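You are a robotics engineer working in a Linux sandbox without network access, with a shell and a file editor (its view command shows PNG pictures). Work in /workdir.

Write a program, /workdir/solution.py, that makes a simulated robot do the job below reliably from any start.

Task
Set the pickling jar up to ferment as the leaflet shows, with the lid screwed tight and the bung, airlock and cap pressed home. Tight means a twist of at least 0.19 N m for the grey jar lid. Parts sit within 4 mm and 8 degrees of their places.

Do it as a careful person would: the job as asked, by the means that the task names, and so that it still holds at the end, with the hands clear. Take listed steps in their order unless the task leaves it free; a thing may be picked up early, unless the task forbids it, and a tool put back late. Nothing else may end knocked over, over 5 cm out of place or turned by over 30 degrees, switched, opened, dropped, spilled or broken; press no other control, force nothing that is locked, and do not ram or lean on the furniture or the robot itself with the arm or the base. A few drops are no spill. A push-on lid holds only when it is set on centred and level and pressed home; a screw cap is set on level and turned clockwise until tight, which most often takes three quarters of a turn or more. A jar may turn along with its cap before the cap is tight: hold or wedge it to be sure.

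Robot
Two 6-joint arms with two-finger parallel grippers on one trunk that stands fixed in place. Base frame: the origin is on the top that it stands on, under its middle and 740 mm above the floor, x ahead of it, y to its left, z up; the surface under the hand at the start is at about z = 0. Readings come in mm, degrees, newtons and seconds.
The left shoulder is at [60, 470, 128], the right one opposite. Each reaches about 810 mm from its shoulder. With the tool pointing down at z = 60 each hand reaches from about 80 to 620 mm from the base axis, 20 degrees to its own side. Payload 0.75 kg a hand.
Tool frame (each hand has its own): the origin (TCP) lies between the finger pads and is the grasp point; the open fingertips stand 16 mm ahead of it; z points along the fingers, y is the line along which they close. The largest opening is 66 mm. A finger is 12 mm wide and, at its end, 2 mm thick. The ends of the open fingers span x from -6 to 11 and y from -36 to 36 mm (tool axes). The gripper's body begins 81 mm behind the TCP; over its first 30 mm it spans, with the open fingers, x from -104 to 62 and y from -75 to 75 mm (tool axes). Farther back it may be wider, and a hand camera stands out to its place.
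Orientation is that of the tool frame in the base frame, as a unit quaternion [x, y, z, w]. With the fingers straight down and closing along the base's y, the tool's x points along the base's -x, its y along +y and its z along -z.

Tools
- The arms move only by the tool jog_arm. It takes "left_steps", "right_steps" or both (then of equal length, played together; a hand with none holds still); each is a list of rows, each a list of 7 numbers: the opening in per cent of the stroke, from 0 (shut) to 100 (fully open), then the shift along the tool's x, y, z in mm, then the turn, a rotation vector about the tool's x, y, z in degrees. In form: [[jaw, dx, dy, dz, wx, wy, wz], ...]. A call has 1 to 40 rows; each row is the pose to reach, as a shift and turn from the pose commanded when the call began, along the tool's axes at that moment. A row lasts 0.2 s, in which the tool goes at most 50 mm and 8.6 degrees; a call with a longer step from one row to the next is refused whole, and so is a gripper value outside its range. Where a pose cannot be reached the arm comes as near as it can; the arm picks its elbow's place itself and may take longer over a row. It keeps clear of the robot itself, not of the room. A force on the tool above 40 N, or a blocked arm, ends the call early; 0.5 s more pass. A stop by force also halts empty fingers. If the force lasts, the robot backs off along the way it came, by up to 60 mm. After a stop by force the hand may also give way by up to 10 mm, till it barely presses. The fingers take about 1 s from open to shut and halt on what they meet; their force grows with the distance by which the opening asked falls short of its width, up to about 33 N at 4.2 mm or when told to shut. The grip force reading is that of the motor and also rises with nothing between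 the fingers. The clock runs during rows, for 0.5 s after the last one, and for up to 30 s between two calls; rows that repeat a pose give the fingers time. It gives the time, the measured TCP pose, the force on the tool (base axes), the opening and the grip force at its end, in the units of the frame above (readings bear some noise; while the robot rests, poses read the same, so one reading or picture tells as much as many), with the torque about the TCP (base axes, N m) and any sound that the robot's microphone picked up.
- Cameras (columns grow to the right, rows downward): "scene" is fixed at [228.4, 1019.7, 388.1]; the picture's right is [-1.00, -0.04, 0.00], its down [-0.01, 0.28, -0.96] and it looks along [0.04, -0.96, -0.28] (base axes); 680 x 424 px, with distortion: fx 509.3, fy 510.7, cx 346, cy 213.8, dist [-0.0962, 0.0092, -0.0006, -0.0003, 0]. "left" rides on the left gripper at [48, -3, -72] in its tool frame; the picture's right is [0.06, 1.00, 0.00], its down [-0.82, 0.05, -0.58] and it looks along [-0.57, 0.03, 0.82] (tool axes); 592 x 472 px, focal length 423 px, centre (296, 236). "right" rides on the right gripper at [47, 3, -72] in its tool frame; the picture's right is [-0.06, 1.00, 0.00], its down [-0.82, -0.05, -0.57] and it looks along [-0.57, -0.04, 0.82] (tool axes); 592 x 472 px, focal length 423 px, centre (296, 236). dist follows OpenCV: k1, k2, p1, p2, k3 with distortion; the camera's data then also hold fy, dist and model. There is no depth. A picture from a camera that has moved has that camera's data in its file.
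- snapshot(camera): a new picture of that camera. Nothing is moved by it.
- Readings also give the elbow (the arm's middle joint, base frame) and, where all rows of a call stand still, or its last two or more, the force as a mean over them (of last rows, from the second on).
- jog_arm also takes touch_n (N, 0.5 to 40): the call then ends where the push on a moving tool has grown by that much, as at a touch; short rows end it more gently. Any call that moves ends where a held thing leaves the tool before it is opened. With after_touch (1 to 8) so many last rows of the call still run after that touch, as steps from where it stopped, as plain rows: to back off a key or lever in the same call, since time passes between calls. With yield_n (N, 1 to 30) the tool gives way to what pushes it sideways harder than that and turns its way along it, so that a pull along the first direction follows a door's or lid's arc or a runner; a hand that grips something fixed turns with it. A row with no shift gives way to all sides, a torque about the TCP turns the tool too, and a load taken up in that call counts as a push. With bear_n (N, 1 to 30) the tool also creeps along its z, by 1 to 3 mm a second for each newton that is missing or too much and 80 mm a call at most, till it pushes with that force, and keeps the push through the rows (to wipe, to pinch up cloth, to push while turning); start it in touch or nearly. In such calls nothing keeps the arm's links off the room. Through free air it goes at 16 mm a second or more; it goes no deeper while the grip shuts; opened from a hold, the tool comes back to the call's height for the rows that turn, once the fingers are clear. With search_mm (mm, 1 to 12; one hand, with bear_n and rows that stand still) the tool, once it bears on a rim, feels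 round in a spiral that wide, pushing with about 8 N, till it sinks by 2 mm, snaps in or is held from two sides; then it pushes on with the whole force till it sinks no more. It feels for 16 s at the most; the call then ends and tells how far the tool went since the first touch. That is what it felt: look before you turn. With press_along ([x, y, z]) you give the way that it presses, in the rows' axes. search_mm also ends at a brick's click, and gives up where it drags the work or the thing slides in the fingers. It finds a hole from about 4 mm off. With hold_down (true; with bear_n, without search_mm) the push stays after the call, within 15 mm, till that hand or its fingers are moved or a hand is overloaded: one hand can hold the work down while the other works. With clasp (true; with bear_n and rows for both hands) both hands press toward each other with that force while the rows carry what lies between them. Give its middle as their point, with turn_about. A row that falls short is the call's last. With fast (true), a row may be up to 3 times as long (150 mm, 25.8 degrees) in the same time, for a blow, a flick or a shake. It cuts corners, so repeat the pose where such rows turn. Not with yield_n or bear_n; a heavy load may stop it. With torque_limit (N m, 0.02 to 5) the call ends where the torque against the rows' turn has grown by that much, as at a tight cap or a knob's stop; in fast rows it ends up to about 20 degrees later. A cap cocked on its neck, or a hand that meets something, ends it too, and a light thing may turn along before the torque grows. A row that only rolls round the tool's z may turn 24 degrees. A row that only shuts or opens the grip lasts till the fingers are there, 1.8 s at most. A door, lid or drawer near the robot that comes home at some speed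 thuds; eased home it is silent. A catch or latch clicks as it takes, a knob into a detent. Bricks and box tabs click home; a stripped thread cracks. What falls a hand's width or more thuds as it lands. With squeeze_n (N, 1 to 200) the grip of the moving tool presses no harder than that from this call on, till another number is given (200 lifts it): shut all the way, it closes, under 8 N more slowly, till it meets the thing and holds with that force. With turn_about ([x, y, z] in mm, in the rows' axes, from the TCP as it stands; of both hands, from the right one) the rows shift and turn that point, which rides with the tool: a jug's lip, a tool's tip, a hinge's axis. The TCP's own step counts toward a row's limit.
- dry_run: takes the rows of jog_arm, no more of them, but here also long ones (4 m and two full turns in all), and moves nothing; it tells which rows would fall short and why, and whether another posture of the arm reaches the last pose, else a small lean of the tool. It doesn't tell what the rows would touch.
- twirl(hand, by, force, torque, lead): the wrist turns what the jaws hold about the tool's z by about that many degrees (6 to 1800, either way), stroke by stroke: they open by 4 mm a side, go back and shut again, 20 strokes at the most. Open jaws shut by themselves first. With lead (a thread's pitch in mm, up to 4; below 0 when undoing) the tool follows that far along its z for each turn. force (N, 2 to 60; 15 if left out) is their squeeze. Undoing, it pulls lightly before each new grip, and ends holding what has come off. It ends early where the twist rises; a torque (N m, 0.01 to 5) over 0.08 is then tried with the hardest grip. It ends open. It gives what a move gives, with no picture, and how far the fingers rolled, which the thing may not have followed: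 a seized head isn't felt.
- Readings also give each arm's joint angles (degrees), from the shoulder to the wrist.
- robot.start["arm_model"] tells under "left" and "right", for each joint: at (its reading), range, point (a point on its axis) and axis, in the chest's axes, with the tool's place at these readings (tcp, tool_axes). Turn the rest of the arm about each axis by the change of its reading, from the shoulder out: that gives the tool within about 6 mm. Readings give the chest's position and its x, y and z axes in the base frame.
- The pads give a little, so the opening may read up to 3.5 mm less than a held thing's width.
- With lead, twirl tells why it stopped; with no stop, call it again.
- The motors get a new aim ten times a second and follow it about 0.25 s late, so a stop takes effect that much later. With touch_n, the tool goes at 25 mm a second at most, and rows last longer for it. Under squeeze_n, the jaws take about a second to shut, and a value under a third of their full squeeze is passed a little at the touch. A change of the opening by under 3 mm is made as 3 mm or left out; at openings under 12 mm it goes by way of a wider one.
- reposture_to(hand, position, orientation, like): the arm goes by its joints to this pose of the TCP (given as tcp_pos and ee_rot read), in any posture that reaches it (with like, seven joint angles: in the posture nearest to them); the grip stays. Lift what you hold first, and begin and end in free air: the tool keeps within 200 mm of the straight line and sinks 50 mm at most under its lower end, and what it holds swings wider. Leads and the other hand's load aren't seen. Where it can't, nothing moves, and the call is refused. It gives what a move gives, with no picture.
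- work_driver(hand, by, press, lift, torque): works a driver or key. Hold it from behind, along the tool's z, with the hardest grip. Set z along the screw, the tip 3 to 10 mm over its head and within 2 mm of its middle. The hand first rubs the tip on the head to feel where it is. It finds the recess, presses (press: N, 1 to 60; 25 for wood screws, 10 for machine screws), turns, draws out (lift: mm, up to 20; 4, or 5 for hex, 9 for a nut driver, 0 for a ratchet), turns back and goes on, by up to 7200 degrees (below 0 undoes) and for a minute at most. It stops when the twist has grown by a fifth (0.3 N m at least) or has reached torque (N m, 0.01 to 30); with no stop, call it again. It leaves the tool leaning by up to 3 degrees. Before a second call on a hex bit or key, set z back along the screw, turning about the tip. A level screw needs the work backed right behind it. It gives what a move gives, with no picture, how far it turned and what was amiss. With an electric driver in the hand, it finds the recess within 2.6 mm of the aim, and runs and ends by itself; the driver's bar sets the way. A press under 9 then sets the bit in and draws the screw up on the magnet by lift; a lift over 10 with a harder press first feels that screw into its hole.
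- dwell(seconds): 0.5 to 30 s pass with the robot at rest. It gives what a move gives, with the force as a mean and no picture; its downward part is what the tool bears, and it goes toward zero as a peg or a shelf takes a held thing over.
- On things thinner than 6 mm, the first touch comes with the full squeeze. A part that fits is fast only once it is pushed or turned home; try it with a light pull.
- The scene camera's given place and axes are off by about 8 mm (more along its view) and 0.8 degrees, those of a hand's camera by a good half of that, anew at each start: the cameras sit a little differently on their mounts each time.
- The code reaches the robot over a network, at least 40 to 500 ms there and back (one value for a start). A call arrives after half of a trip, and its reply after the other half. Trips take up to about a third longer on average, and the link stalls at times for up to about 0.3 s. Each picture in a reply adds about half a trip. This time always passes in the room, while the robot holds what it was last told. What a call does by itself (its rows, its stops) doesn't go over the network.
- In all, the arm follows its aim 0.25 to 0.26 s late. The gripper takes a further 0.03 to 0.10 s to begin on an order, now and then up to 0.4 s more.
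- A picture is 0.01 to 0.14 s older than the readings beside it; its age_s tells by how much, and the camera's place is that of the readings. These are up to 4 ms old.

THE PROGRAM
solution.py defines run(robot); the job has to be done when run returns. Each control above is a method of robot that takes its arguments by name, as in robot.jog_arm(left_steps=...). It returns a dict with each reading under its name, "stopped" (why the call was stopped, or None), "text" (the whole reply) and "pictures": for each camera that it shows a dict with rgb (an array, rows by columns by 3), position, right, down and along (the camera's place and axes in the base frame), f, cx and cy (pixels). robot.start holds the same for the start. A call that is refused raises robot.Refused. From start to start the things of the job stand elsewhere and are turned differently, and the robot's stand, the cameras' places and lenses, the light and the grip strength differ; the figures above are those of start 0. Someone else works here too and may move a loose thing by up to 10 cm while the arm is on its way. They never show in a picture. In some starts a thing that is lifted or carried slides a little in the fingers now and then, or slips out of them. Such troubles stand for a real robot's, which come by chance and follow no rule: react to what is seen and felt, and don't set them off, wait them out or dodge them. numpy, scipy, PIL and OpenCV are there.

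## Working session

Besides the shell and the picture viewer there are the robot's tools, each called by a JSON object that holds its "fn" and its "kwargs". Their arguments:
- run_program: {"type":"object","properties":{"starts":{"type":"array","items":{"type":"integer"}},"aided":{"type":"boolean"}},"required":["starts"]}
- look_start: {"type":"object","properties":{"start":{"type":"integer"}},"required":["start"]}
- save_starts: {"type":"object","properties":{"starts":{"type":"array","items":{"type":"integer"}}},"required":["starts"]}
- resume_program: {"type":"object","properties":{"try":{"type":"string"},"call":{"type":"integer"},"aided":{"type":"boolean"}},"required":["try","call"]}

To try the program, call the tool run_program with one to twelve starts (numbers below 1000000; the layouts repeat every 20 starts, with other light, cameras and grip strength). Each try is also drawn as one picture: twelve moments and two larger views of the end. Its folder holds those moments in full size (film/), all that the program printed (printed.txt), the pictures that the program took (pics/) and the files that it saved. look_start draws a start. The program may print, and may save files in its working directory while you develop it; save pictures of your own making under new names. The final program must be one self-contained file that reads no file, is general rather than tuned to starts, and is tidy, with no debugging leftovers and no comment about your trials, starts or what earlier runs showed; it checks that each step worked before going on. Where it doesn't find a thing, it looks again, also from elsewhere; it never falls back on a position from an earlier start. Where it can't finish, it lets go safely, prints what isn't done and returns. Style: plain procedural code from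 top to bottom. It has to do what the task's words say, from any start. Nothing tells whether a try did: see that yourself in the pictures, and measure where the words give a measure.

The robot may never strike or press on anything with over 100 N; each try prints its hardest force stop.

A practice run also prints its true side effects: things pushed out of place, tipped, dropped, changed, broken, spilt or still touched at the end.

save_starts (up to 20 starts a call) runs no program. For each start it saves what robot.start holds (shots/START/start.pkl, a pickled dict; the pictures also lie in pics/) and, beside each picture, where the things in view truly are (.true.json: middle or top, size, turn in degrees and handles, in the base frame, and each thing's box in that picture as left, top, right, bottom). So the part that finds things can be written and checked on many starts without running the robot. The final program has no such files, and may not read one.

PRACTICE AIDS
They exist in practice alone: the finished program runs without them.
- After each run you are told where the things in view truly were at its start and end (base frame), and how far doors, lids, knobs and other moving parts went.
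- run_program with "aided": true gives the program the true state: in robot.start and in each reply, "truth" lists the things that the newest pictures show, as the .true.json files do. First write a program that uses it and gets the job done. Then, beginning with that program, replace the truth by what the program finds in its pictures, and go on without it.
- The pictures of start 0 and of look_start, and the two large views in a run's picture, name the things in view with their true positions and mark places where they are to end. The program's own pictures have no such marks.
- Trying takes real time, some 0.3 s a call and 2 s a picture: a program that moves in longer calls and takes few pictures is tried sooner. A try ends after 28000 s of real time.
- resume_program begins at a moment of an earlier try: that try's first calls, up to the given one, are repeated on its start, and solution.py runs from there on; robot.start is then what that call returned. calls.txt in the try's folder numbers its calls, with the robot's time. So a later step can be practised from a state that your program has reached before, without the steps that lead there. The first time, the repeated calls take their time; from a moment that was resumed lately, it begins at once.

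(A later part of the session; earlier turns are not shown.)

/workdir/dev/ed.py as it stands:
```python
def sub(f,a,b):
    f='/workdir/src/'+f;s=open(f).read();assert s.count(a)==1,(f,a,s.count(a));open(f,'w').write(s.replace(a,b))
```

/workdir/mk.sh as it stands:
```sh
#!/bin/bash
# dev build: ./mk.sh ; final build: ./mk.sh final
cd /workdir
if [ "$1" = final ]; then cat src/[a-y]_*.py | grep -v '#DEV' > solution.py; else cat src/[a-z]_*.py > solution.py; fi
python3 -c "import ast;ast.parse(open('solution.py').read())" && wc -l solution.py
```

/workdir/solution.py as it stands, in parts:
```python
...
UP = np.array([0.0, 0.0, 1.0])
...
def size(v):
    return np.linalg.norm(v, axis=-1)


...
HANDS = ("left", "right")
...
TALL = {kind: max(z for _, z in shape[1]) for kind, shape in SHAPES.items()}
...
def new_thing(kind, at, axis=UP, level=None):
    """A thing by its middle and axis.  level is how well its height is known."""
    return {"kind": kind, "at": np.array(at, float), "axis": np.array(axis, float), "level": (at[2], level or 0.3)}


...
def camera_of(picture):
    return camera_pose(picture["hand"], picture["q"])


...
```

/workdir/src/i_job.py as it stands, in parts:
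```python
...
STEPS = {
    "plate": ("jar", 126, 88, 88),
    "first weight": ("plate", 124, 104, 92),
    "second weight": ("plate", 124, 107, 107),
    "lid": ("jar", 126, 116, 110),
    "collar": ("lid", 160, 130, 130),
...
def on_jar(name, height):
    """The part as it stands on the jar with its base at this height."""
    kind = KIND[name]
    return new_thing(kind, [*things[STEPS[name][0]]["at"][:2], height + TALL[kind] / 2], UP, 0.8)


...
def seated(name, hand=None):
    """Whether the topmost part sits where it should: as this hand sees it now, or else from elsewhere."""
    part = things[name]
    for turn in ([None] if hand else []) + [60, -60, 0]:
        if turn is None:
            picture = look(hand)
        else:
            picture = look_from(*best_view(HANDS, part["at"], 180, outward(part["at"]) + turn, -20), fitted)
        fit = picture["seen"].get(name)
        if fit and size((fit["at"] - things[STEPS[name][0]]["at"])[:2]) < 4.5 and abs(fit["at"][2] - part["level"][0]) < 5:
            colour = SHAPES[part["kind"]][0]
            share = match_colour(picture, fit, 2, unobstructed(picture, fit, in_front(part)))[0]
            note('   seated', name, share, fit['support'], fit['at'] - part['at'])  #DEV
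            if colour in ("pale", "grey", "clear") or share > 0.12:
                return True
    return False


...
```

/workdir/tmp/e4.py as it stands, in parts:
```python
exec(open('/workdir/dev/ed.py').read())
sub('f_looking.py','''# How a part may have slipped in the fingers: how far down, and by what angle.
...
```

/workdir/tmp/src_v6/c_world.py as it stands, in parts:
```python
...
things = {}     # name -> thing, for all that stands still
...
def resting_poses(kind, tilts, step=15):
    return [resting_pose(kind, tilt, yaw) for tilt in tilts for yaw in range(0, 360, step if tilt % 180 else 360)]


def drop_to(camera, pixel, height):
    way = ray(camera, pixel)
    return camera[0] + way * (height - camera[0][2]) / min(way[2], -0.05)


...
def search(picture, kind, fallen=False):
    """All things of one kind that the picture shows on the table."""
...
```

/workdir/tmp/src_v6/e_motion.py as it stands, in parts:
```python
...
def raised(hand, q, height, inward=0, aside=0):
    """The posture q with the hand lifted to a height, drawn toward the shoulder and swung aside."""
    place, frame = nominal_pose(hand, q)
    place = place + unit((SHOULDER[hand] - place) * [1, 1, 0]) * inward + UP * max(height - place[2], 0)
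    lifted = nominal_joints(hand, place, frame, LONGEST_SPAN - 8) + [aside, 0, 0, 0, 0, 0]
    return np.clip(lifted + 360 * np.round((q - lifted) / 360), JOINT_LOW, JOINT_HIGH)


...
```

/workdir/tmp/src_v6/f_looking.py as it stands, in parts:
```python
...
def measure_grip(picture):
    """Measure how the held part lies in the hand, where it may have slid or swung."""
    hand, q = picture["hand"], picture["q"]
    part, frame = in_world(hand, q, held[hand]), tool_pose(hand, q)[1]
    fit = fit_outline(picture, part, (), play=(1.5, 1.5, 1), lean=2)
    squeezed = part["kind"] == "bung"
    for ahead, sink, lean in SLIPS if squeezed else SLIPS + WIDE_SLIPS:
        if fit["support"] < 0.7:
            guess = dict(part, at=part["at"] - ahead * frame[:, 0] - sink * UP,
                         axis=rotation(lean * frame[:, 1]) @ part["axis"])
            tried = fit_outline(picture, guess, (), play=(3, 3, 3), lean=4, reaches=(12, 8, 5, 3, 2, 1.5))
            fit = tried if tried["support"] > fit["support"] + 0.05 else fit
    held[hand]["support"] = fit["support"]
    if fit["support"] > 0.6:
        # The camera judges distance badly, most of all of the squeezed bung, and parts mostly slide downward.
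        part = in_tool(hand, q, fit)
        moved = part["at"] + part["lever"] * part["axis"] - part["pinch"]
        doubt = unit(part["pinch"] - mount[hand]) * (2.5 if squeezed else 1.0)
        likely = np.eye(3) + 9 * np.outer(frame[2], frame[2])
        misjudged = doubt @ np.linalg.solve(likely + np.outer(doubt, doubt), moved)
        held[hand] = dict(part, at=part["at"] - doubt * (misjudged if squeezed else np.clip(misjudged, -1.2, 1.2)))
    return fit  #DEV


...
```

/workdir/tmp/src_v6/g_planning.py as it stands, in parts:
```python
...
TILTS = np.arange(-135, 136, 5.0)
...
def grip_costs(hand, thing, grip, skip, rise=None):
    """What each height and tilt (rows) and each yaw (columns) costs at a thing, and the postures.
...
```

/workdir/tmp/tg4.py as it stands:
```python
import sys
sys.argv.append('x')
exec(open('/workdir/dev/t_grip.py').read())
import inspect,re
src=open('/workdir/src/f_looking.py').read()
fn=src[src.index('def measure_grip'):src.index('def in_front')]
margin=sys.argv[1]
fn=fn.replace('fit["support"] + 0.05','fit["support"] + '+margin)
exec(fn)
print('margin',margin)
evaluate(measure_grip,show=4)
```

```bash
cd /workdir; (timeout 550 python3 tmp/tg4.py 0.12 > tmp/o1.txt &  timeout 550 python3 tmp/tg4.py 0.2 > tmp/o2.txt; wait); cat tmp/o1.txt tmp/o2.txt
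```

```text
margin 0.12
plate 74 tilt err [0.3 0.9 2.7] pos [ 1.5  3.3 92.9] support [0.7  0.78 0.93]
     [(2.7, 0.7, '15_start74', 158, 3), (2.6, 0.7, '21_start222', 63, 48), (2.4, 0.73, '15_start74', 156, 20), (2.3, 0.71, '21_start222', 65, 49)]
     [(3.4, 0.93, '23_start226', 60, 1), (3.4, 0.7, '15_start74', 158, 3), (3.2, 0.73, '15_start74', 156, 20), (2.3, 0.84, '19_start66', 56, 1)]
weight 122 tilt err [0.6 1.6 3.5] pos [1.4 2.2 3.3] support [0.73 0.79 0.92]
     [(3.5, 0.76, '23_start222', 69, 28), (3.4, 0.79, '23_start201', 89, 4), (2.9, 0.82, '24_start209', 88, 4), (2.7, 0.75, '15_start66', 94, 3)]
     [(3.3, 0.97, '23_start226', 104, 1), (2.7, 0.97, '17_start86', 97, 0), (2.7, 0.92, '19_start63', 83, 1), (2.6, 0.92, '15_start62', 58, 0)]
lid 55 tilt err [0.4 0.9 2.9] pos [1.1 1.8 2.3] support [0.74 0.79 0.87]
     [(2.9, 0.74, '21_start218', 104, 3), (1.7, 0.81, '21_start209', 123, 2), (1.2, 0.74, '17_start106', 171, 2), (0.9, 0.9, '15_start70', 137, 1)]
     [(2.3, 0.89, '15_start74', 224, 1), (2.1, 0.91, '17_start71', 113, 0), (2.1, 0.87, '15_start68', 102, 0), (2.1, 0.89, '21_start224', 161, 0)]
collar 61 tilt err [0.5 1.5 4. ] pos [1.3 2.8 4.8] support [0.62 0.67 0.76]
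     [(4.0, 0.7, '24_start229', 219, 4), (3.7, 0.71, '23_start230', 223, 4), (2.6, 0.76, '17_start70', 221, 3), (2.4, 0.77, '19_start79', 210, 3)]
     [(4.8, 0.74, '17_start62', 197, 0), (3.9, 0.8, '17_start71', 199, 5), (3.8, 0.67, '15_start74', 301, 2), (3.4, 0.7, '17_start71', 201, 1)]
bung 65 tilt err [0.5 3.7 6.2] pos [1.8 3.  3.5] support [0.7  0.77 0.88]
     [(6.2, 0.83, '19_start63', 210, 7), (5.0, 0.87, '24_start238', 219, 0), (4.8, 0.77, '24_start233', 239, 2), (4.7, 0.71, '24_start236', 229, 0)]
     [(3.5, 0.77, '17_start66', 515, 0), (3.4, 0.9, '15_start74', 320, 0), (3.3, 0.95, '17_start62', 217, 1), (3.2, 0.98, '21_start220', 248, 1)]
airlock 63 tilt err [  0.6   1.6 178.6] pos [1.4 2.2 3.7] support [0.72 0.83 0.92]
     [(178.6, 0.94, '17_start79', 255, 179), (4.2, 0.89, '21_start220', 311, 5), (3.6, 0.9, '21_start220', 316, 4), (3.5, 0.91, '21_start220', 318, 4)]
     [(3.7, 0.96, '15_start74', 378, 1), (3.4, 0.96, '23_start226', 407, 0), (2.9, 0.98, '23_start218', 279, 2), (2.7, 0.99, '15_start65', 277, 1)]
float 42 tilt err [0.6 1.7 3. ] pos [1.4 2.4 3.9] support [0.85 0.92 0.98]
     [(3.0, 0.94, '24_start233', 323, 3), (2.6, 0.85, '24_start237', 320, 4), (2.5, 0.85, '23_start218', 316, 3), (2.0, 0.97, '19_start64', 344, 3)]
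     [(3.9, 0.98, '15_start74', 430, 0), (3.1, 0.85, '23_start218', 316, 3), (2.7, 0.98, '23_start226', 453, 2), (2.6, 0.94, '21_start220', 413, 1)]
cap 44 tilt err [0.4 0.8 1. ] pos [1.3 2.5 3.8] support [0.86 0.88 0.97]
     [(1.0, 0.96, '19_start64', 366, 1), (0.9, 0.98, '24_start234', 373, 0), (0.9, 0.96, '21_start86', 486, 1), (0.9, 0.98, '17_start68', 355, 1)]
     [(3.8, 0.95, '15_start74', 450, 1), (3.4, 0.97, '23_start226', 486, 1), (2.9, 0.92, '15_start65', 328, 1), (2.6, 0.98, '21_start220', 432, 0)]
margin 0.2
plate 74 tilt err [0.3 0.9 2.7] pos [ 1.5  3.3 92.9] support [0.7  0.78 0.93]
     [(2.7, 0.7, '15_start74', 158, 3), (2.6, 0.7, '21_start222', 63, 48), (2.4, 0.73, '15_start74', 156, 20), (2.3, 0.71, '21_start222', 65, 49)]
     [(3.4, 0.93, '23_start226', 60, 1), (3.4, 0.7, '15_start74', 158, 3), (3.2, 0.73, '15_start74', 156, 20), (2.3, 0.84, '19_start66', 56, 1)]
weight 122 tilt err [0.6 1.6 3.5] pos [1.4 2.2 3.3] support [0.73 0.79 0.92]
     [(3.5, 0.76, '23_start222', 69, 28), (3.4, 0.79, '23_start201', 89, 4), (2.9, 0.82, '24_start209', 88, 4), (2.7, 0.75, '15_start66', 94, 3)]
     [(3.3, 0.97, '23_start226', 104, 1), (2.7, 0.97, '17_start86', 97, 0), (2.7, 0.92, '19_start63', 83, 1), (2.6, 0.92, '15_start62', 58, 0)]
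lid 55 tilt err [0.4 0.9 2.9] pos [1.1 1.8 2.3] support [0.72 0.77 0.87]
     [(2.9, 0.74, '21_start218', 104, 3), (1.7, 0.81, '21_start209', 123, 2), (1.2, 0.74, '17_start106', 171, 2), (0.9, 0.9, '15_start70', 137, 1)]
     [(2.3, 0.89, '15_start74', 224, 1), (2.1, 0.91, '17_start71', 113, 0), (2.1, 0.87, '15_start68', 102, 0), (2.1, 0.89, '21_start224', 161, 0)]
collar 61 tilt err [0.5 1.5 4. ] pos [1.3 2.9 4.8] support [0.55 0.66 0.75]
     [(4.0, 0.7, '24_start229', 219, 4), (3.7, 0.71, '23_start230', 223, 4), (2.6, 0.76, '17_start70', 221, 3), (2.4, 0.67, '17_start71', 199, 5)]
     [(4.8, 0.74, '17_start62', 197, 0), (3.8, 0.67, '17_start71', 199, 5), (3.8, 0.67, '15_start74', 301, 2), (3.3, 0.66, '17_start71', 201, 1)]
bung 65 tilt err [0.5 4.  6.8] pos [1.7 3.  3.5] support [0.65 0.7  0.88]
     [(6.8, 0.7, '17_start66', 682, 7), (5.5, 0.65, '23_start222', 298, 0), (5.0, 0.87, '24_start238', 219, 0), (4.8, 0.77, '24_start233', 239, 2)]
     [(3.5, 0.77, '17_start66', 515, 0), (3.4, 0.9, '15_start74', 320, 0), (3.3, 0.95, '17_start62', 217, 1), (3.2, 0.98, '21_start220', 248, 1)]
airlock 63 tilt err [  0.6   1.6 178.6] pos [1.4 2.2 3.7] support [0.72 0.83 0.92]
     [(178.6, 0.94, '17_start79', 255, 179), (4.2, 0.89, '21_start220', 311, 5), (3.6, 0.9, '21_start220', 316, 4), (3.5, 0.91, '21_start220', 318, 4)]
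     [(3.7, 0.96, '15_start74', 378, 1), (3.4, 0.96, '23_start226', 407, 0), (2.9, 0.98, '23_start218', 279, 2), (2.7, 0.99, '15_start65', 277, 1)]
float 42 tilt err [0.6 1.7 3. ] pos [1.4 2.4 3.9] support [0.85 0.92 0.98]
     [(3.0, 0.94, '24_start233', 323, 3), (2.6, 0.85, '24_start237', 320, 4), (2.5, 0.85, '23_start218', 316, 3), (2.0, 0.97, '19_start64', 344, 3)]
     [(3.9, 0.98, '15_start74', 430, 0), (3.1, 0.85, '23_start218', 316, 3), (2.7, 0.98, '23_start226', 453, 2), (2.6, 0.94, '21_start220', 413, 1)]
cap 44 tilt err [0.4 0.8 1. ] pos [1.3 2.5 3.8] support [0.86 0.88 0.97]
     [(1.0, 0.96, '19_start64', 366, 1), (0.9, 0.98, '24_start234', 373, 0), (0.9, 0.96, '21_start86', 486, 1), (0.9, 0.98, '17_start68', 355, 1)]
     [(3.8, 0.95, '15_start74', 450, 1), (3.4, 0.97, '23_start226', 486, 1), (2.9, 0.92, '15_start65', 328, 1), (2.6, 0.98, '21_start220', 432, 0)]
```

```bash
cd /workdir; python3 - <<'E'
exec(open('/workdir/dev/ed.py').read())
sub('f_looking.py','fit["support"] + 0.05','fit["support"] + 0.12')
E
for r in runs/024_start*; do echo -n "${r: -3}: "; grep -o "screw .*" $r/notes.txt | tr '\n' ' '; python3 - $r <<'E'
import sys,re,numpy as np
L=[tuple(map(float,re.search(r'turn (\S+) twist (\S+)',l).groups())) for l in open(sys.argv[1]+'/notes.txt') if ' turn ' in l and 'twist' in l]
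a=np.array(L);free=a[(a[:,0]>40)&(a[:,0]<480),1]
print('free',np.percentile(free,[10,50,90]).round(2),'last',[(int(t),w) for t,w in L[-7:]])
E
done
```

```text
209: screw left 0.0 112.0 -224.0 free [0.03 0.06 0.09] last [(512, 0.06), (528, 0.09), (544, 0.31), (548, 0.37), (552, 0.37), (556, 0.37), (560, 0.67)]
229: screw left 0.0 112.0 -224.0 free [0.02 0.06 0.09] last [(496, 0.03), (512, 0.08), (528, 0.24), (532, 0.32), (536, 0.39), (540, 0.38), (544, 0.61)]
231: screw right 0.0 252.0 -84.0 free [0.02 0.05 0.08] last [(496, 0.06), (512, 0.08), (528, 0.26), (532, 0.33), (536, 0.34), (540, 0.38), (544, 0.43)]
233: screw left 0.0 92.0 -244.0 free [0.04 0.07 0.09] last [(548, 0.19), (552, 0.28), (556, 0.35), (560, 0.37), (564, 0.41), (568, 0.37), (572, 0.57)]
234: screw left 0.0 112.0 -224.0 free [0.05 0.06 0.09] last [(528, 0.06), (544, 0.25), (548, 0.32), (552, 0.37), (556, 0.42), (560, 0.4), (564, 0.52)]
236: screw left 0.0 116.0 -220.0 free [0.03 0.07 0.08] last [(496, 0.05), (512, 0.03), (528, 0.08), (544, 0.32), (548, 0.32), (552, 0.36), (556, 0.43)]
237: screw left 0.0 116.0 -220.0 free [0.03 0.06 0.08] last [(496, 0.04), (512, 0.06), (528, 0.1), (544, 0.29), (548, 0.32), (552, 0.38), (556, 0.44)]
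238: screw right 0.0 244.0 -92.0 free [0.04 0.06 0.08] last [(496, 0.08), (512, 0.04), (528, 0.27), (532, 0.36), (536, 0.41), (540, 0.37), (544, 0.73)]
```

```bash
cd /workdir; ./mk.sh final; grep -n -i "DEV\|note(\|pickle\.\|open(\|truth\|trial\|state(\|report(" solution.py; python3 -m pyflakes solution.py 2>/dev/null | head; awk 'length>122' solution.py | wc -l; tail -c 300 solution.py | cat -A | tail -5; python3 - <<'E'
import ast,re
src=open('/workdir/solution.py').read();t=ast.parse(src)
names=[n.name for n in t.body if isinstance(n,(ast.FunctionDef,ast.ClassDef))]+[x.id for n in t.body if isinstance(n,ast.Assign) for tg in n.targets for x in ast.walk(tg) if isinstance(x,ast.Name)]
print('unused',[n for n in names if len(re.findall(r'\b'+n+r'\b',src))<2])
E
```

```text
1893 solution.py
3
    except Trouble as trouble:$
        print(f"The hands are not back at rest, as {trouble}.")$
    print("Not done: " + ", ".join(todo) if todo else "The fermenter is set up.")$
$
$
unused ['run']
```

```bash
cd /workdir; awk 'length>120 {print FILENAME": "FNR": "$0}' src/[a-y]_*.py | grep -v '#DEV'
```

```text
src/c_world.py: 65:         guesses = [new_thing(kind, drop_to(camera_of(picture), pixel, z), axis) for axis, z in resting_poses(kind, [tilt])]
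src/e_motion.py: 214:         ways = [[goal]] + [[raised(hand, start, low + rise, first, aside), raised(hand, goal, low + rise, second, aside),
src/g_planning.py: 105:     costs = np.array([grip_costs(hand, things[name], grip, [name], 40)[0] for hand in HANDS]) + TILTS[:, None] ** 2 / 250
src/i_job.py: 106:         if fit and size((fit["at"] - things[STEPS[name][0]]["at"])[:2]) < 4.5 and abs(fit["at"][2] - part["level"][0]) < 5:
src/i_job.py: 210:         things["lid"] = new_thing("lid", np.r_[things["lid"]["at"][:2], on_jar("lid", STEPS["lid"][2] - sunk)["at"][2]], UP, 0.8)
```

```bash
cd /workdir; python3 - <<'E'
exec(open('/workdir/dev/ed.py').read())
sub('c_world.py','''        guesses = [new_thing(kind, drop_to(camera_of(picture), pixel, z), axis) for axis, z in resting_poses(kind, [tilt])]
''','''        guesses = [new_thing(kind, drop_to(camera_of(picture), pixel, height), axis)
                   for axis, height in resting_poses(kind, [tilt])]
''')
sub('e_motion.py','''        ways = [[goal]] + [[raised(hand, start, low + rise, first, aside), raised(hand, goal, low + rise, second, aside),
                            goal] for first, second in ((0, 0), (0, 70), (70, 0), (70, 70), (150, 150))
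                           for rise in range(0, 281, 40)]
''','''        ways = [[goal]]
        for first, second in ((0, 0), (0, 70), (70, 0), (70, 70), (150, 150)):
            ways += [[raised(hand, start, low + rise, first, aside), raised(hand, goal, low + rise, second, aside), goal]
                     for rise in range(0, 281, 40)]
'''.replace('''            ways += [[raised(hand, start, low + rise, first, aside), raised(hand, goal, low + rise, second, aside), goal]
                     for rise in range(0, 281, 40)]
''','''            ways += [[raised(hand, start, height, first, aside), raised(hand, goal, height, second, aside), goal]
                     for height in low + np.arange(0, 281, 40)]
'''))
sub('g_planning.py','''    costs = np.array([grip_costs(hand, things[name], grip, [name], 40)[0] for hand in HANDS]) + TILTS[:, None] ** 2 / 250
''','''    costs = np.array([grip_costs(hand, things[name], grip, [name], 40)[0] for hand in HANDS])
    costs += TILTS[:, None] ** 2 / 250
''')
sub('i_job.py','''        fit = picture["seen"].get(name)
        if fit and size((fit["at"] - things[STEPS[name][0]]["at"])[:2]) < 4.5 and abs(fit["at"][2] - part["level"][0]) < 5:
''','''        fit, below = picture["seen"].get(name), things[STEPS[name][0]]
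        if fit and size((fit["at"] - below["at"])[:2]) < 4.5 and abs(fit["at"][2] - part["level"][0]) < 5:
''')
sub('i_job.py','''        things["lid"] = new_thing("lid", np.r_[things["lid"]["at"][:2], on_jar("lid", STEPS["lid"][2] - sunk)["at"][2]], UP, 0.8)
''','''        middle = STEPS["lid"][2] - sunk + TALL["lid"] / 2
        things["lid"] = new_thing("lid", np.r_[things["lid"]["at"][:2], middle], UP, 0.8)
''')
s=open('/workdir/src/i_job.py').read().rstrip('\n')+'\n';open('/workdir/src/i_job.py','w').write(s)
E
./mk.sh final; awk 'length>120' solution.py | wc -l; tail -c 120 solution.py | cat -A | tail -2; timeout 400 python3 dev/t_plan.py 20 26 2>&1 | tail -8; cp -r src tmp/src_v7; cp solution.py tmp/solution_v7.py; md5sum solution.py
```

```text
1895 solution.py
0
are not back at rest, as {trouble}.")$
    print("Not done: " + ", ".join(todo) if todo else "The fermenter is set up.")$
20 rest0.2 pla:l-10(0.9) fir:l-5(1.1) sec:l5(0.5) lid:r15(0.7) [r0 336] col:l10(0.6) bun:r0(0.1) [r0] air:l-100(6.0)> air:l50(1.4) [r0] flo:r20(1.2) cap:r0(0.0) [r0] 6s
26 rest0.2 pla:l0(7.2)> pla:r30(3.8) fir:l0(9.3)> fir:r25(5.9) sec:r35(8.6) lid:r30(3.9) [r35 88] col:r30(3.2) bun:r35(5.0) [r35] air:r-55(1.9) [r40] flo:r45(6.5) cap:r40(5.9) [r40] 10s
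0d096d6ad086d05b10065a04cf62a3ba  solution.py
```

{"fn": "run_program", "kwargs": {"starts": [240,241,242,243,244,245,246,247,248,249]}}

```text
start 240: the program ran to its end; ended at 606 s after 383 calls; force stops 0; side effects: none; picture: runs/025_start240/film.png
truly, at the start (base frame, mm): pickling jar middle [193.0, -58.0, 63.0], turned -125.0 degrees; white press plate middle [176.0, 158.0, 18.0], turned 108.0 degrees; stoneware weight middle [183.0, 353.0, 8.0], turned 118.0 degrees; stoneware weight middle [384.0, 418.0, 8.0], turned 0.0 degrees; green batch collar middle [405.0, 259.0, 8.0], turned -139.0 degrees; blue float middle [359.0, 82.0, 17.0], turned -22.0 degrees; grey jar lid middle [514.0, -74.0, 25.0], turned -166.0 degrees; orange rubber bung middle [367.0, -273.0, 12.0], turned -130.0 degrees; clear airlock middle [307.0, 20.0, 18.0], turned -46.0 degrees; red airlock cap middle [265.0, -244.0, 8.0], turned -18.0 degrees; leaflet middle [630.0, 323.0, 133.0], turned -94.0 degrees
truly, at the end (base frame, mm): pickling jar middle [194.0, -59.0, 63.0], turned -127.0 degrees; white press plate middle [194.0, -61.0, 106.0], turned 104.0 degrees; stoneware weight middle [193.0, -62.0, 100.0], turned -65.0 degrees; green batch collar middle [194.0, -60.0, 138.0], turned 177.0 degrees; blue float middle [194.0, -59.0, 209.0], turned -8.0 degrees; grey jar lid middle [194.0, -59.0, 135.0], turned 27.0 degrees; orange rubber bung middle [194.0, -59.0, 161.0], turned -83.0 degrees; clear airlock middle [194.0, -59.0, 192.0], turned 45.0 degrees; red airlock cap middle [194.0, -59.0, 226.0], turned 12.0 degrees; leaflet middle [630.0, 323.0, 133.0], turned -94.0 degrees
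The fermenter is set up.

start 241: the program ran to its end; ended at 542 s after 344 calls; force stops 0; side effects: none; picture: runs/025_start241/film.png
truly, at the start (base frame, mm): pickling jar middle [166.0, -29.0, 63.0], turned 177.0 degrees; white press plate middle [261.0, 130.0, 18.0], turned 24.0 degrees; stoneware weight middle [64.0, 198.0, 8.0], turned -91.0 degrees; stoneware weight middle [203.0, 380.0, 8.0], turned -137.0 degrees; green batch collar middle [214.0, 248.0, 8.0], turned 164.0 degrees; blue float middle [77.0, -216.0, 17.0], turned 165.0 degrees; grey jar lid middle [367.0, 2.0, 25.0], turned -10.0 degrees; orange rubber bung middle [221.0, -300.0, 12.0], turned -77.0 degrees; clear airlock middle [212.0, -155.0, 18.0], turned -104.0 degrees; red airlock cap middle [469.0, -114.0, 8.0], turned -102.0 degrees; leaflet middle [559.0, 314.0, 133.0], turned -91.0 degrees
truly, at the end (base frame, mm): pickling jar middle [166.0, -29.0, 63.0], turned 176.0 degrees; white press plate middle [167.0, -31.0, 106.0], turned 8.0 degrees; stoneware weight middle [166.0, -30.0, 100.0], turned 178.0 degrees; green batch collar middle [165.0, -30.0, 138.0], turned 149.0 degrees; blue float middle [165.0, -29.0, 209.0], turned 146.0 degrees; grey jar lid middle [166.0, -29.0, 135.0], turned 141.0 degrees; orange rubber bung middle [166.0, -29.0, 161.0], turned -47.0 degrees; clear airlock middle [166.0, -29.0, 192.0], turned -14.0 degrees; red airlock cap middle [166.0, -29.0, 226.0], turned -72.0 degrees; leaflet middle [559.0, 314.0, 133.0], turned -91.0 degrees
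The fermenter is set up.

start 242: the program ran to its end; ended at 503 s after 352 calls; force stops 1, the hardest at 40 N; side effects: none; picture: runs/025_start242/film.png
truly, at the start (base frame, mm): pickling jar middle [309.0, 3.0, 63.0], turned 105.0 degrees; white press plate middle [110.0, 148.0, 18.0], turned 64.0 degrees; stoneware weight middle [349.0, 422.0, 8.0], turned -38.0 degrees; stoneware weight middle [265.0, 414.0, 8.0], turned 63.0 degrees; green batch collar middle [280.0, 213.0, 8.0], turned 98.0 degrees; blue float middle [194.0, -37.0, 17.0], turned 109.0 degrees; grey jar lid middle [484.0, -5.0, 25.0], turned 27.0 degrees; clear airlock middle [506.0, 191.0, 18.0], turned 160.0 degrees; red airlock cap middle [369.0, 135.0, 8.0], turned -105.0 degrees; leaflet middle [539.0, 473.0, 133.0], turned -103.0 degrees
truly, at the end (base frame, mm): pickling jar middle [309.0, 4.0, 63.0], turned 105.0 degrees; white press plate middle [310.0, 2.0, 106.0], turned 78.0 degrees; stoneware weight middle [311.0, 1.0, 100.0], turned -39.0 degrees; green batch collar middle [310.0, 3.0, 138.0], turned 98.0 degrees; blue float middle [310.0, 5.0, 209.0], turned 91.0 degrees; grey jar lid middle [309.0, 4.0, 135.0], turned 138.0 degrees; orange rubber bung middle [309.0, 4.0, 161.0], turned 87.0 degrees; clear airlock middle [309.0, 4.0, 192.0], turned 60.0 degrees; red airlock cap middle [309.0, 4.0, 226.0], turned -89.0 degrees; leaflet middle [539.0, 473.0, 133.0], turned -103.0 degrees
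The fermenter is set up.

start 243: the program ran to its end; ended at 536 s after 338 calls; force stops 0; side effects: none; picture: runs/025_start243/film.png
truly, at the start (base frame, mm): pickling jar middle [141.0, -3.0, 63.0], turned -82.0 degrees; white press plate middle [198.0, 187.0, 18.0], turned 3.0 degrees; stoneware weight middle [494.0, 7.0, 8.0], turned 90.0 degrees; stoneware weight middle [327.0, 246.0, 8.0], turned 70.0 degrees; green batch collar middle [220.0, 382.0, 8.0], turned -68.0 degrees; blue float middle [241.0, -357.0, 17.0], turned 62.0 degrees; grey jar lid middle [326.0, -276.0, 25.0], turned -4.0 degrees; orange rubber bung middle [288.0, 72.0, 12.0], turned -175.0 degrees; clear airlock middle [200.0, -237.0, 18.0], turned 31.0 degrees; red airlock cap middle [346.0, 3.0, 8.0], turned -51.0 degrees; leaflet middle [574.0, 315.0, 133.0], turned -91.0 degrees
truly, at the end (base frame, mm): pickling jar middle [141.0, -3.0, 63.0], turned -82.0 degrees; white press plate middle [140.0, -4.0, 106.0], turned -12.0 degrees; stoneware weight middle [141.0, -3.0, 100.0], turned 28.0 degrees; green batch collar middle [140.0, -3.0, 138.0], turned -113.0 degrees; blue float middle [141.0, -3.0, 209.0], turned 111.0 degrees; grey jar lid middle [141.0, -3.0, 135.0], turned -139.0 degrees; orange rubber bung middle [141.0, -3.0, 161.0], turned 179.0 degrees; clear airlock middle [141.0, -3.0, 192.0], turned -8.0 degrees; red airlock cap middle [141.0, -3.0, 226.0], turned -36.0 degrees; leaflet middle [574.0, 315.0, 133.0], turned -91.0 degrees
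The fermenter is set up.

start 244: the program ran to its end; ended at 526 s after 364 calls; force stops 0; side effects: none; picture: runs/025_start244/film.png
truly, at the start (base frame, mm): pickling jar middle [344.0, 35.0, 63.0], turned 112.0 degrees; white press plate middle [234.0, 376.0, 18.0], turned 148.0 degrees; stoneware weight middle [286.0, 203.0, 8.0], turned -161.0 degrees; stoneware weight middle [407.0, 209.0, 8.0], turned 104.0 degrees; green batch collar middle [188.0, 60.0, 8.0], turned 104.0 degrees; blue float middle [574.0, -166.0, 17.0], turned -16.0 degrees; grey jar lid middle [165.0, -142.0, 25.0], turned -39.0 degrees; orange rubber bung middle [468.0, -299.0, 12.0], turned 55.0 degrees; clear airlock middle [241.0, -313.0, 18.0], turned -77.0 degrees; red airlock cap middle [483.0, -41.0, 8.0], turned 161.0 degrees; leaflet middle [610.0, 252.0, 133.0], turned -103.0 degrees
truly, at the end (base frame, mm): pickling jar middle [344.0, 36.0, 63.0], turned 112.0 degrees; white press plate middle [345.0, 35.0, 106.0], turned 104.0 degrees; stoneware weight middle [345.0, 35.0, 100.0], turned -175.0 degrees; green batch collar middle [343.0, 36.0, 138.0], turned 119.0 degrees; blue float middle [345.0, 37.0, 209.0], turned 7.0 degrees; grey jar lid middle [344.0, 36.0, 135.0], turned 156.0 degrees; orange rubber bung middle [344.0, 36.0, 161.0], turned 55.0 degrees; clear airlock middle [344.0, 36.0, 192.0], turned -137.0 degrees; red airlock cap middle [344.0, 36.0, 226.0], turned 161.0 degrees; leaflet middle [610.0, 252.0, 133.0], turned -103.0 degrees
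The fermenter is set up.

start 245: the program ran to its end; ended at 552 s after 375 calls; force stops 0; side effects: none; picture: runs/025_start245/film.png
truly, at the start (base frame, mm): pickling jar middle [162.0, -132.0, 63.0], turned -178.0 degrees; white press plate middle [237.0, 83.0, 18.0], turned -39.0 degrees; stoneware weight middle [271.0, 272.0, 8.0], turned 145.0 degrees; stoneware weight middle [31.0, 99.0, 8.0], turned 20.0 degrees; green batch collar middle [418.0, 186.0, 8.0], turned -72.0 degrees; blue float middle [305.0, -178.0, 17.0], turned 172.0 degrees; grey jar lid middle [396.0, -77.0, 25.0], turned 135.0 degrees; orange rubber bung middle [279.0, -100.0, 12.0], turned 68.0 degrees; clear airlock middle [123.0, 47.0, 18.0], turned -26.0 degrees; red airlock cap middle [408.0, 38.0, 8.0], turned -53.0 degrees; leaflet middle [597.0, 254.0, 133.0], turned -91.0 degrees
truly, at the end (base frame, mm): pickling jar middle [162.0, -132.0, 63.0], turned -178.0 degrees; white press plate middle [161.0, -132.0, 106.0], turned 21.0 degrees; stoneware weight middle [159.0, -132.0, 100.0], turned 131.0 degrees; green batch collar middle [161.0, -133.0, 138.0], turned -12.0 degrees; blue float middle [162.0, -133.0, 209.0], turned -157.0 degrees; grey jar lid middle [162.0, -132.0, 135.0], turned -15.0 degrees; orange rubber bung middle [162.0, -132.0, 161.0], turned 84.0 degrees; clear airlock middle [162.0, -132.0, 192.0], turned 165.0 degrees; red airlock cap middle [162.0, -132.0, 226.0], turned -36.0 degrees; leaflet middle [597.0, 254.0, 133.0], turned -91.0 degrees
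The fermenter is set up.

start 246: the program ran to its end; ended at 800 s after 552 calls; force stops 1, the hardest at 48 N; side effects: none; picture: runs/025_start246/film.png
truly, at the start (base frame, mm): pickling jar middle [584.0, -114.0, 63.0], turned -121.0 degrees; white press plate middle [218.0, 232.0, 18.0], turned -155.0 degrees; stoneware weight middle [493.0, 86.0, 8.0], turned 7.0 degrees; stoneware weight middle [450.0, 222.0, 8.0], turned -130.0 degrees; green batch collar middle [349.0, 125.0, 8.0], turned -56.0 degrees; blue float middle [329.0, -92.0, 17.0], turned 94.0 degrees; grey jar lid middle [154.0, -117.0, 25.0], turned -161.0 degrees; orange rubber bung middle [275.0, -167.0, 12.0], turned 49.0 degrees; clear airlock middle [244.0, 85.0, 18.0], turned -33.0 degrees; red airlock cap middle [375.0, -16.0, 8.0], turned 42.0 degrees; leaflet middle [611.0, 357.0, 133.0], turned -90.0 degrees
truly, at the end (base frame, mm): pickling jar middle [584.0, -117.0, 63.0], turned -124.0 degrees; white press plate middle [586.0, -115.0, 106.0], turned 124.0 degrees; stoneware weight middle [586.0, -114.0, 100.0], turned 138.0 degrees; green batch collar middle [583.0, -117.0, 138.0], turned -86.0 degrees; blue float middle [583.0, -118.0, 209.0], turned -43.0 degrees; grey jar lid middle [584.0, -117.0, 135.0], turned 77.0 degrees; orange rubber bung middle [584.0, -117.0, 161.0], turned 142.0 degrees; clear airlock middle [584.0, -117.0, 192.0], turned 40.0 degrees; red airlock cap middle [584.0, -117.0, 226.0], turned 83.0 degrees; leaflet middle [611.0, 357.0, 133.0], turned -90.0 degrees
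airlock: the airlock is not where it was
airlock: the airlock has not snapped in
The fermenter is set up.

start 247: the program ran to its end; ended at 544 s after 355 calls; force stops 0; side effects: none; picture: runs/025_start247/film.png
truly, at the start (base frame, mm): pickling jar middle [266.0, -40.0, 63.0], turned -19.0 degrees; white press plate middle [218.0, 137.0, 18.0], turned -23.0 degrees; stoneware weight middle [172.0, 243.0, 8.0], turned 28.0 degrees; stoneware weight middle [364.0, 386.0, 8.0], turned 120.0 degrees; green batch collar middle [339.0, 271.0, 8.0], turned 146.0 degrees; grey jar lid middle [152.0, -214.0, 25.0], turned 31.0 degrees; orange rubber bung middle [491.0, -233.0, 12.0], turned 114.0 degrees; clear airlock middle [512.0, 52.0, 18.0], turned -57.0 degrees; red airlock cap middle [452.0, -39.0, 8.0], turned 81.0 degrees; leaflet middle [548.0, 343.0, 133.0], turned -84.0 degrees
truly, at the end (base frame, mm): pickling jar middle [266.0, -40.0, 63.0], turned -19.0 degrees; white press plate middle [266.0, -41.0, 106.0], turned -25.0 degrees; stoneware weight middle [266.0, -42.0, 100.0], turned 71.0 degrees; green batch collar middle [266.0, -40.0, 138.0], turned 161.0 degrees; blue float middle [266.0, -41.0, 209.0], turned 105.0 degrees; grey jar lid middle [266.0, -40.0, 135.0], turned -150.0 degrees; orange rubber bung middle [266.0, -40.0, 161.0], turned 151.0 degrees; clear airlock middle [266.0, -40.0, 192.0], turned 132.0 degrees; red airlock cap middle [266.0, -40.0, 226.0], turned 92.0 degrees; leaflet middle [548.0, 343.0, 133.0], turned -84.0 degrees
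The fermenter is set up.

start 248: the program ran to its end; ended at 1216 s after 650 calls; force stops 0; side effects: none; picture: runs/025_start248/film.png
truly, at the start (base frame, mm): pickling jar middle [329.0, 168.0, 63.0], turned 155.0 degrees; white press plate middle [112.0, 155.0, 18.0], turned -106.0 degrees; stoneware weight middle [105.0, 290.0, 8.0], turned -62.0 degrees; stoneware weight middle [265.0, 352.0, 8.0], turned -149.0 degrees; green batch collar middle [279.0, -10.0, 8.0], turned -65.0 degrees; blue float middle [114.0, 64.0, 17.0], turned 36.0 degrees; grey jar lid middle [518.0, 48.0, 25.0], turned -137.0 degrees; orange rubber bung middle [454.0, -121.0, 12.0], turned -109.0 degrees; clear airlock middle [141.0, -246.0, 18.0], turned 25.0 degrees; red airlock cap middle [238.0, -177.0, 8.0], turned -24.0 degrees; leaflet middle [603.0, 407.0, 133.0], turned -91.0 degrees
truly, at the end (base frame, mm): pickling jar middle [329.0, 168.0, 63.0], turned 155.0 degrees; white press plate middle [329.0, 167.0, 106.0], turned -76.0 degrees; stoneware weight middle [329.0, 167.0, 100.0], turned -164.0 degrees; green batch collar middle [329.0, 168.0, 138.0], turned -50.0 degrees; blue float middle [114.0, 64.0, 17.0], turned 36.0 degrees; grey jar lid middle [329.0, 168.0, 135.0], turned 28.0 degrees; orange rubber bung middle [329.0, 168.0, 161.0], turned -52.0 degrees; clear airlock middle [329.0, 168.0, 192.0], turned -120.0 degrees; red airlock cap middle [238.0, -177.0, 8.0], turned -24.0 degrees; leaflet middle [603.0, 407.0, 133.0], turned -91.0 degrees
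second weight: the move was stopped (stopped in row 5 (left hand): the held thing left the tool; the commanded pose is now the measured one)
second weight: the move was stopped (stopped in row 1 (left hand): the held thing left the tool; the commanded pose is now the measured one)
float: the float is not where it was
float: the float is not where it was
float: the float is not where it was
float: the float is not where it was
float: the float is not where it was
float: the float is not where it was
float: the float is not where it was
float: the float is not where it was
float: the float is not where it was
float: the float is not where it was
float: the float is not where it was
float: the float is not where it was
Stopped, as the float could not be fitted.
Not done: float, cap

start 249: the program ran to its end; ended at 624 s after 354 calls; force stops 0; side effects: none; picture: runs/025_start249/film.png
truly, at the start (base frame, mm): pickling jar middle [300.0, 46.0, 63.0], turned -93.0 degrees; white press plate middle [298.0, 202.0, 18.0], turned 101.0 degrees; stoneware weight middle [399.0, 260.0, 8.0], turned -120.0 degrees; stoneware weight middle [436.0, 97.0, 8.0], turned -171.0 degrees; green batch collar middle [463.0, 391.0, 8.0], turned 22.0 degrees; blue float middle [569.0, 72.0, 17.0], turned -8.0 degrees; grey jar lid middle [178.0, -265.0, 25.0], turned 12.0 degrees; orange rubber bung middle [284.0, -103.0, 12.0], turned -11.0 degrees; clear airlock middle [503.0, -67.0, 18.0], turned 169.0 degrees; red airlock cap middle [349.0, -214.0, 8.0], turned 108.0 degrees; leaflet middle [640.0, 394.0, 133.0], turned -89.0 degrees
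truly, at the end (base frame, mm): pickling jar middle [301.0, 47.0, 63.0], turned -92.0 degrees; white press plate middle [301.0, 46.0, 106.0], turned 88.0 degrees; stoneware weight middle [301.0, 46.0, 100.0], turned -169.0 degrees; green batch collar middle [301.0, 47.0, 138.0], turned -23.0 degrees; blue float middle [301.0, 47.0, 209.0], turned -38.0 degrees; grey jar lid middle [301.0, 47.0, 135.0], turned 150.0 degrees; orange rubber bung middle [301.0, 47.0, 161.0], turned -11.0 degrees; clear airlock middle [301.0, 47.0, 192.0], turned -43.0 degrees; red airlock cap middle [301.0, 47.0, 226.0], turned 4.0 degrees; leaflet middle [640.0, 394.0, 133.0], turned -89.0 degrees
The fermenter is set up.
```

```bash
cd /workdir; ls runs/025_start248; ls runs/025_start248/pics | wc -l; ls runs/025_start248/pics | tail -12; tail -45 runs/025_start248/calls.txt | cut -c1-160; cat dev/pics.py
```

```text
calls.txt
film
film.png
pics
printed.txt
solution.py
446
694_left.json
694_left.png
696_left.json
696_left.png
698_left.json
698_left.png
700_left.json
700_left.png
702_left.json
702_left.png
704_left.json
704_left.png
606 1127.6 s snapshot
607 1130.9 s jog_arm
608 1131.2 s snapshot
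609 1134.7 s jog_arm
610 1135.0 s snapshot
611 1137.7 s jog_arm
612 1138.0 s snapshot
613 1140.9 s jog_arm
614 1141.2 s snapshot
615 1146.9 s jog_arm
616 1147.2 s snapshot
617 1151.0 s jog_arm
618 1151.3 s snapshot
619 1154.5 s jog_arm
620 1154.8 s snapshot
621 1156.5 s reposture_to
622 1157.5 s reposture_to
623 1160.6 s jog_arm
624 1161.0 s snapshot
625 1165.5 s jog_arm
626 1165.9 s snapshot
627 1172.0 s jog_arm
628 1174.3 s jog_arm
629 1174.6 s snapshot
630 1177.1 s jog_arm
631 1177.5 s snapshot
632 1181.2 s jog_arm
633 1181.6 s snapshot
634 1184.8 s jog_arm
635 1185.1 s snapshot
636 1188.6 s jog_arm
637 1188.9 s snapshot
638 1191.6 s jog_arm
639 1191.9 s snapshot
640 1194.9 s jog_arm
641 1195.2 s snapshot
642 1200.9 s jog_arm
643 1201.3 s snapshot
644 1205.0 s jog_arm
645 1205.4 s snapshot
646 1208.7 s jog_arm
647 1209.0 s snapshot
648 1210.7 s reposture_to
649 1211.8 s reposture_to
650 1216.0 s jog_arm
import pickle,sys,cv2,numpy as np
D=pickle.load(open(f'/workdir/runs/{sys.argv[1]}/dev.pkl','rb'))
print(D['mount'])
cam,lo,hi=sys.argv[2],int(sys.argv[3]),int(sys.argv[4])
ims=[]
for i,e in enumerate(D['log']):
    if lo<=i<=hi and cam in e['reply'].get('png',{}):
        im=cv2.resize(cv2.imdecode(e['reply']['png'][cam],1),(395,315),interpolation=cv2.INTER_AREA);cv2.putText(im,str(i),(5,20),0,.6,(0,255,255),2);ims.append(im)
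while len(ims)%4: ims.append(0*ims[0])
cv2.imwrite('/workdir/tmp/show.png',np.vstack([np.hstack(ims[i:i+4]) for i in range(0,len(ims),4)]))
```

View /workdir/runs/025_start248/film.png

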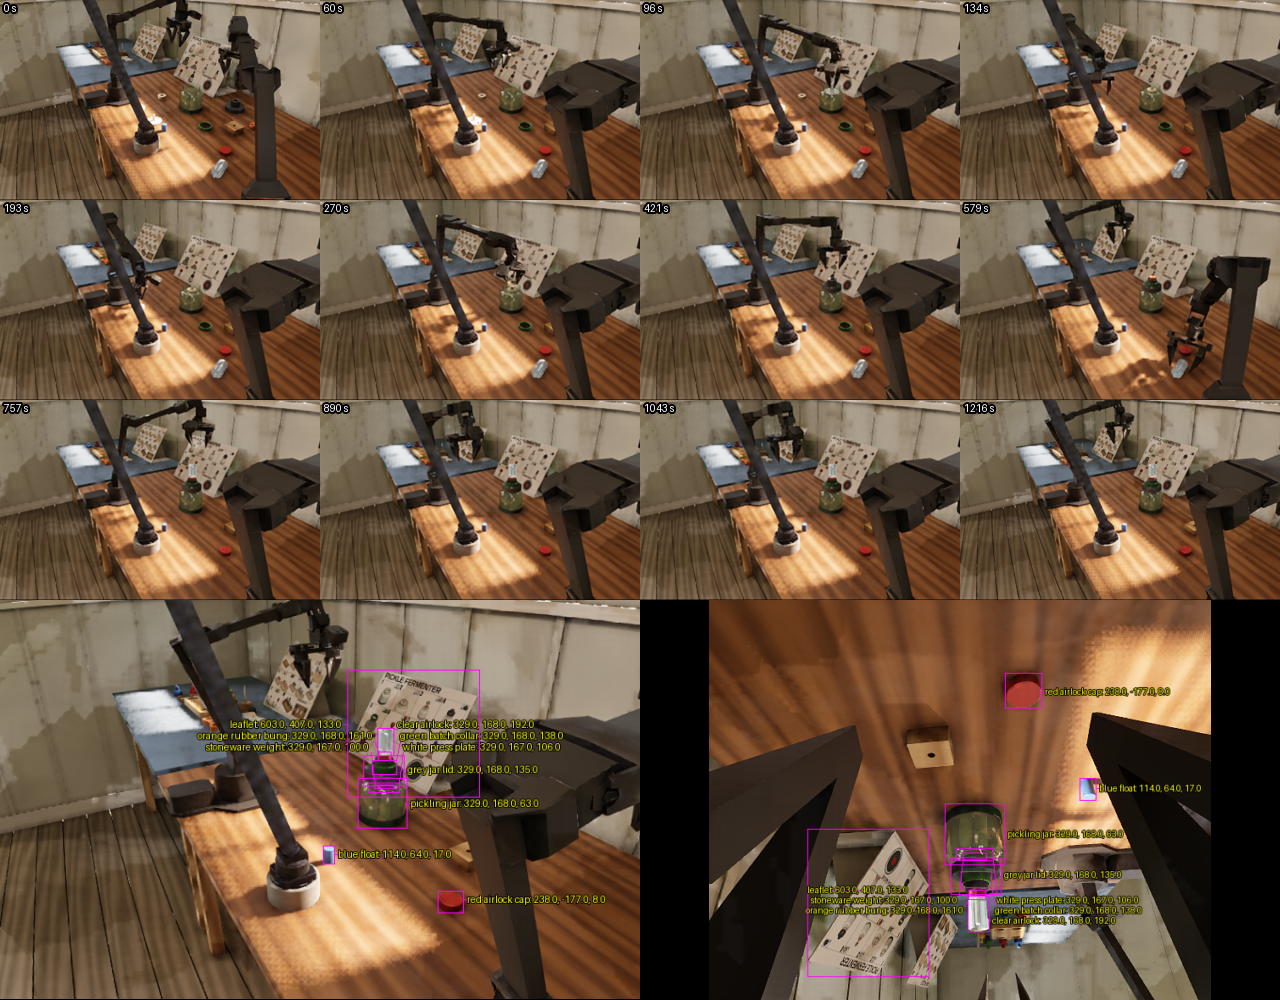

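```bash
cd /workdir; cat > dev/lastpics.py <<'E'
import sys,glob,cv2,numpy as np,os
fs=sorted(glob.glob(f'/workdir/runs/{sys.argv[1]}/pics/*.png'),key=lambda f:int(os.path.basename(f).split('_')[0]))
lo,hi=int(sys.argv[2]),int(sys.argv[3]);ims=[]
for f in fs:
    n=int(os.path.basename(f).split('_')[0])
    if lo<=n<=hi and 'scene' not in f:
        im=cv2.resize(cv2.imread(f),(395,315),interpolation=cv2.INTER_AREA);cv2.putText(im,os.path.basename(f)[:-4],(5,20),0,.6,(0,255,255),2);ims.append(im)
while len(ims)%4: ims.append(0*ims[0])
cv2.imwrite('/workdir/tmp/show.png',np.vstack([np.hstack(ims[i:i+4]) for i in range(0,len(ims),4)]))
E
python3 dev/lastpics.py 025_start248 680 704; cat runs/025_start248/pics/704_left.json
```

```text
{"position": [95.5, 164.8, 165.8], "right": [0.998, 0.0622, -0.0145], "down": [0.0524, -0.6657, 0.7445], "along": [0.0367, -0.7437, -0.6675], "f": 423.1, "cx": 296.0, "cy": 236.0, "age_s": 0.027}
```

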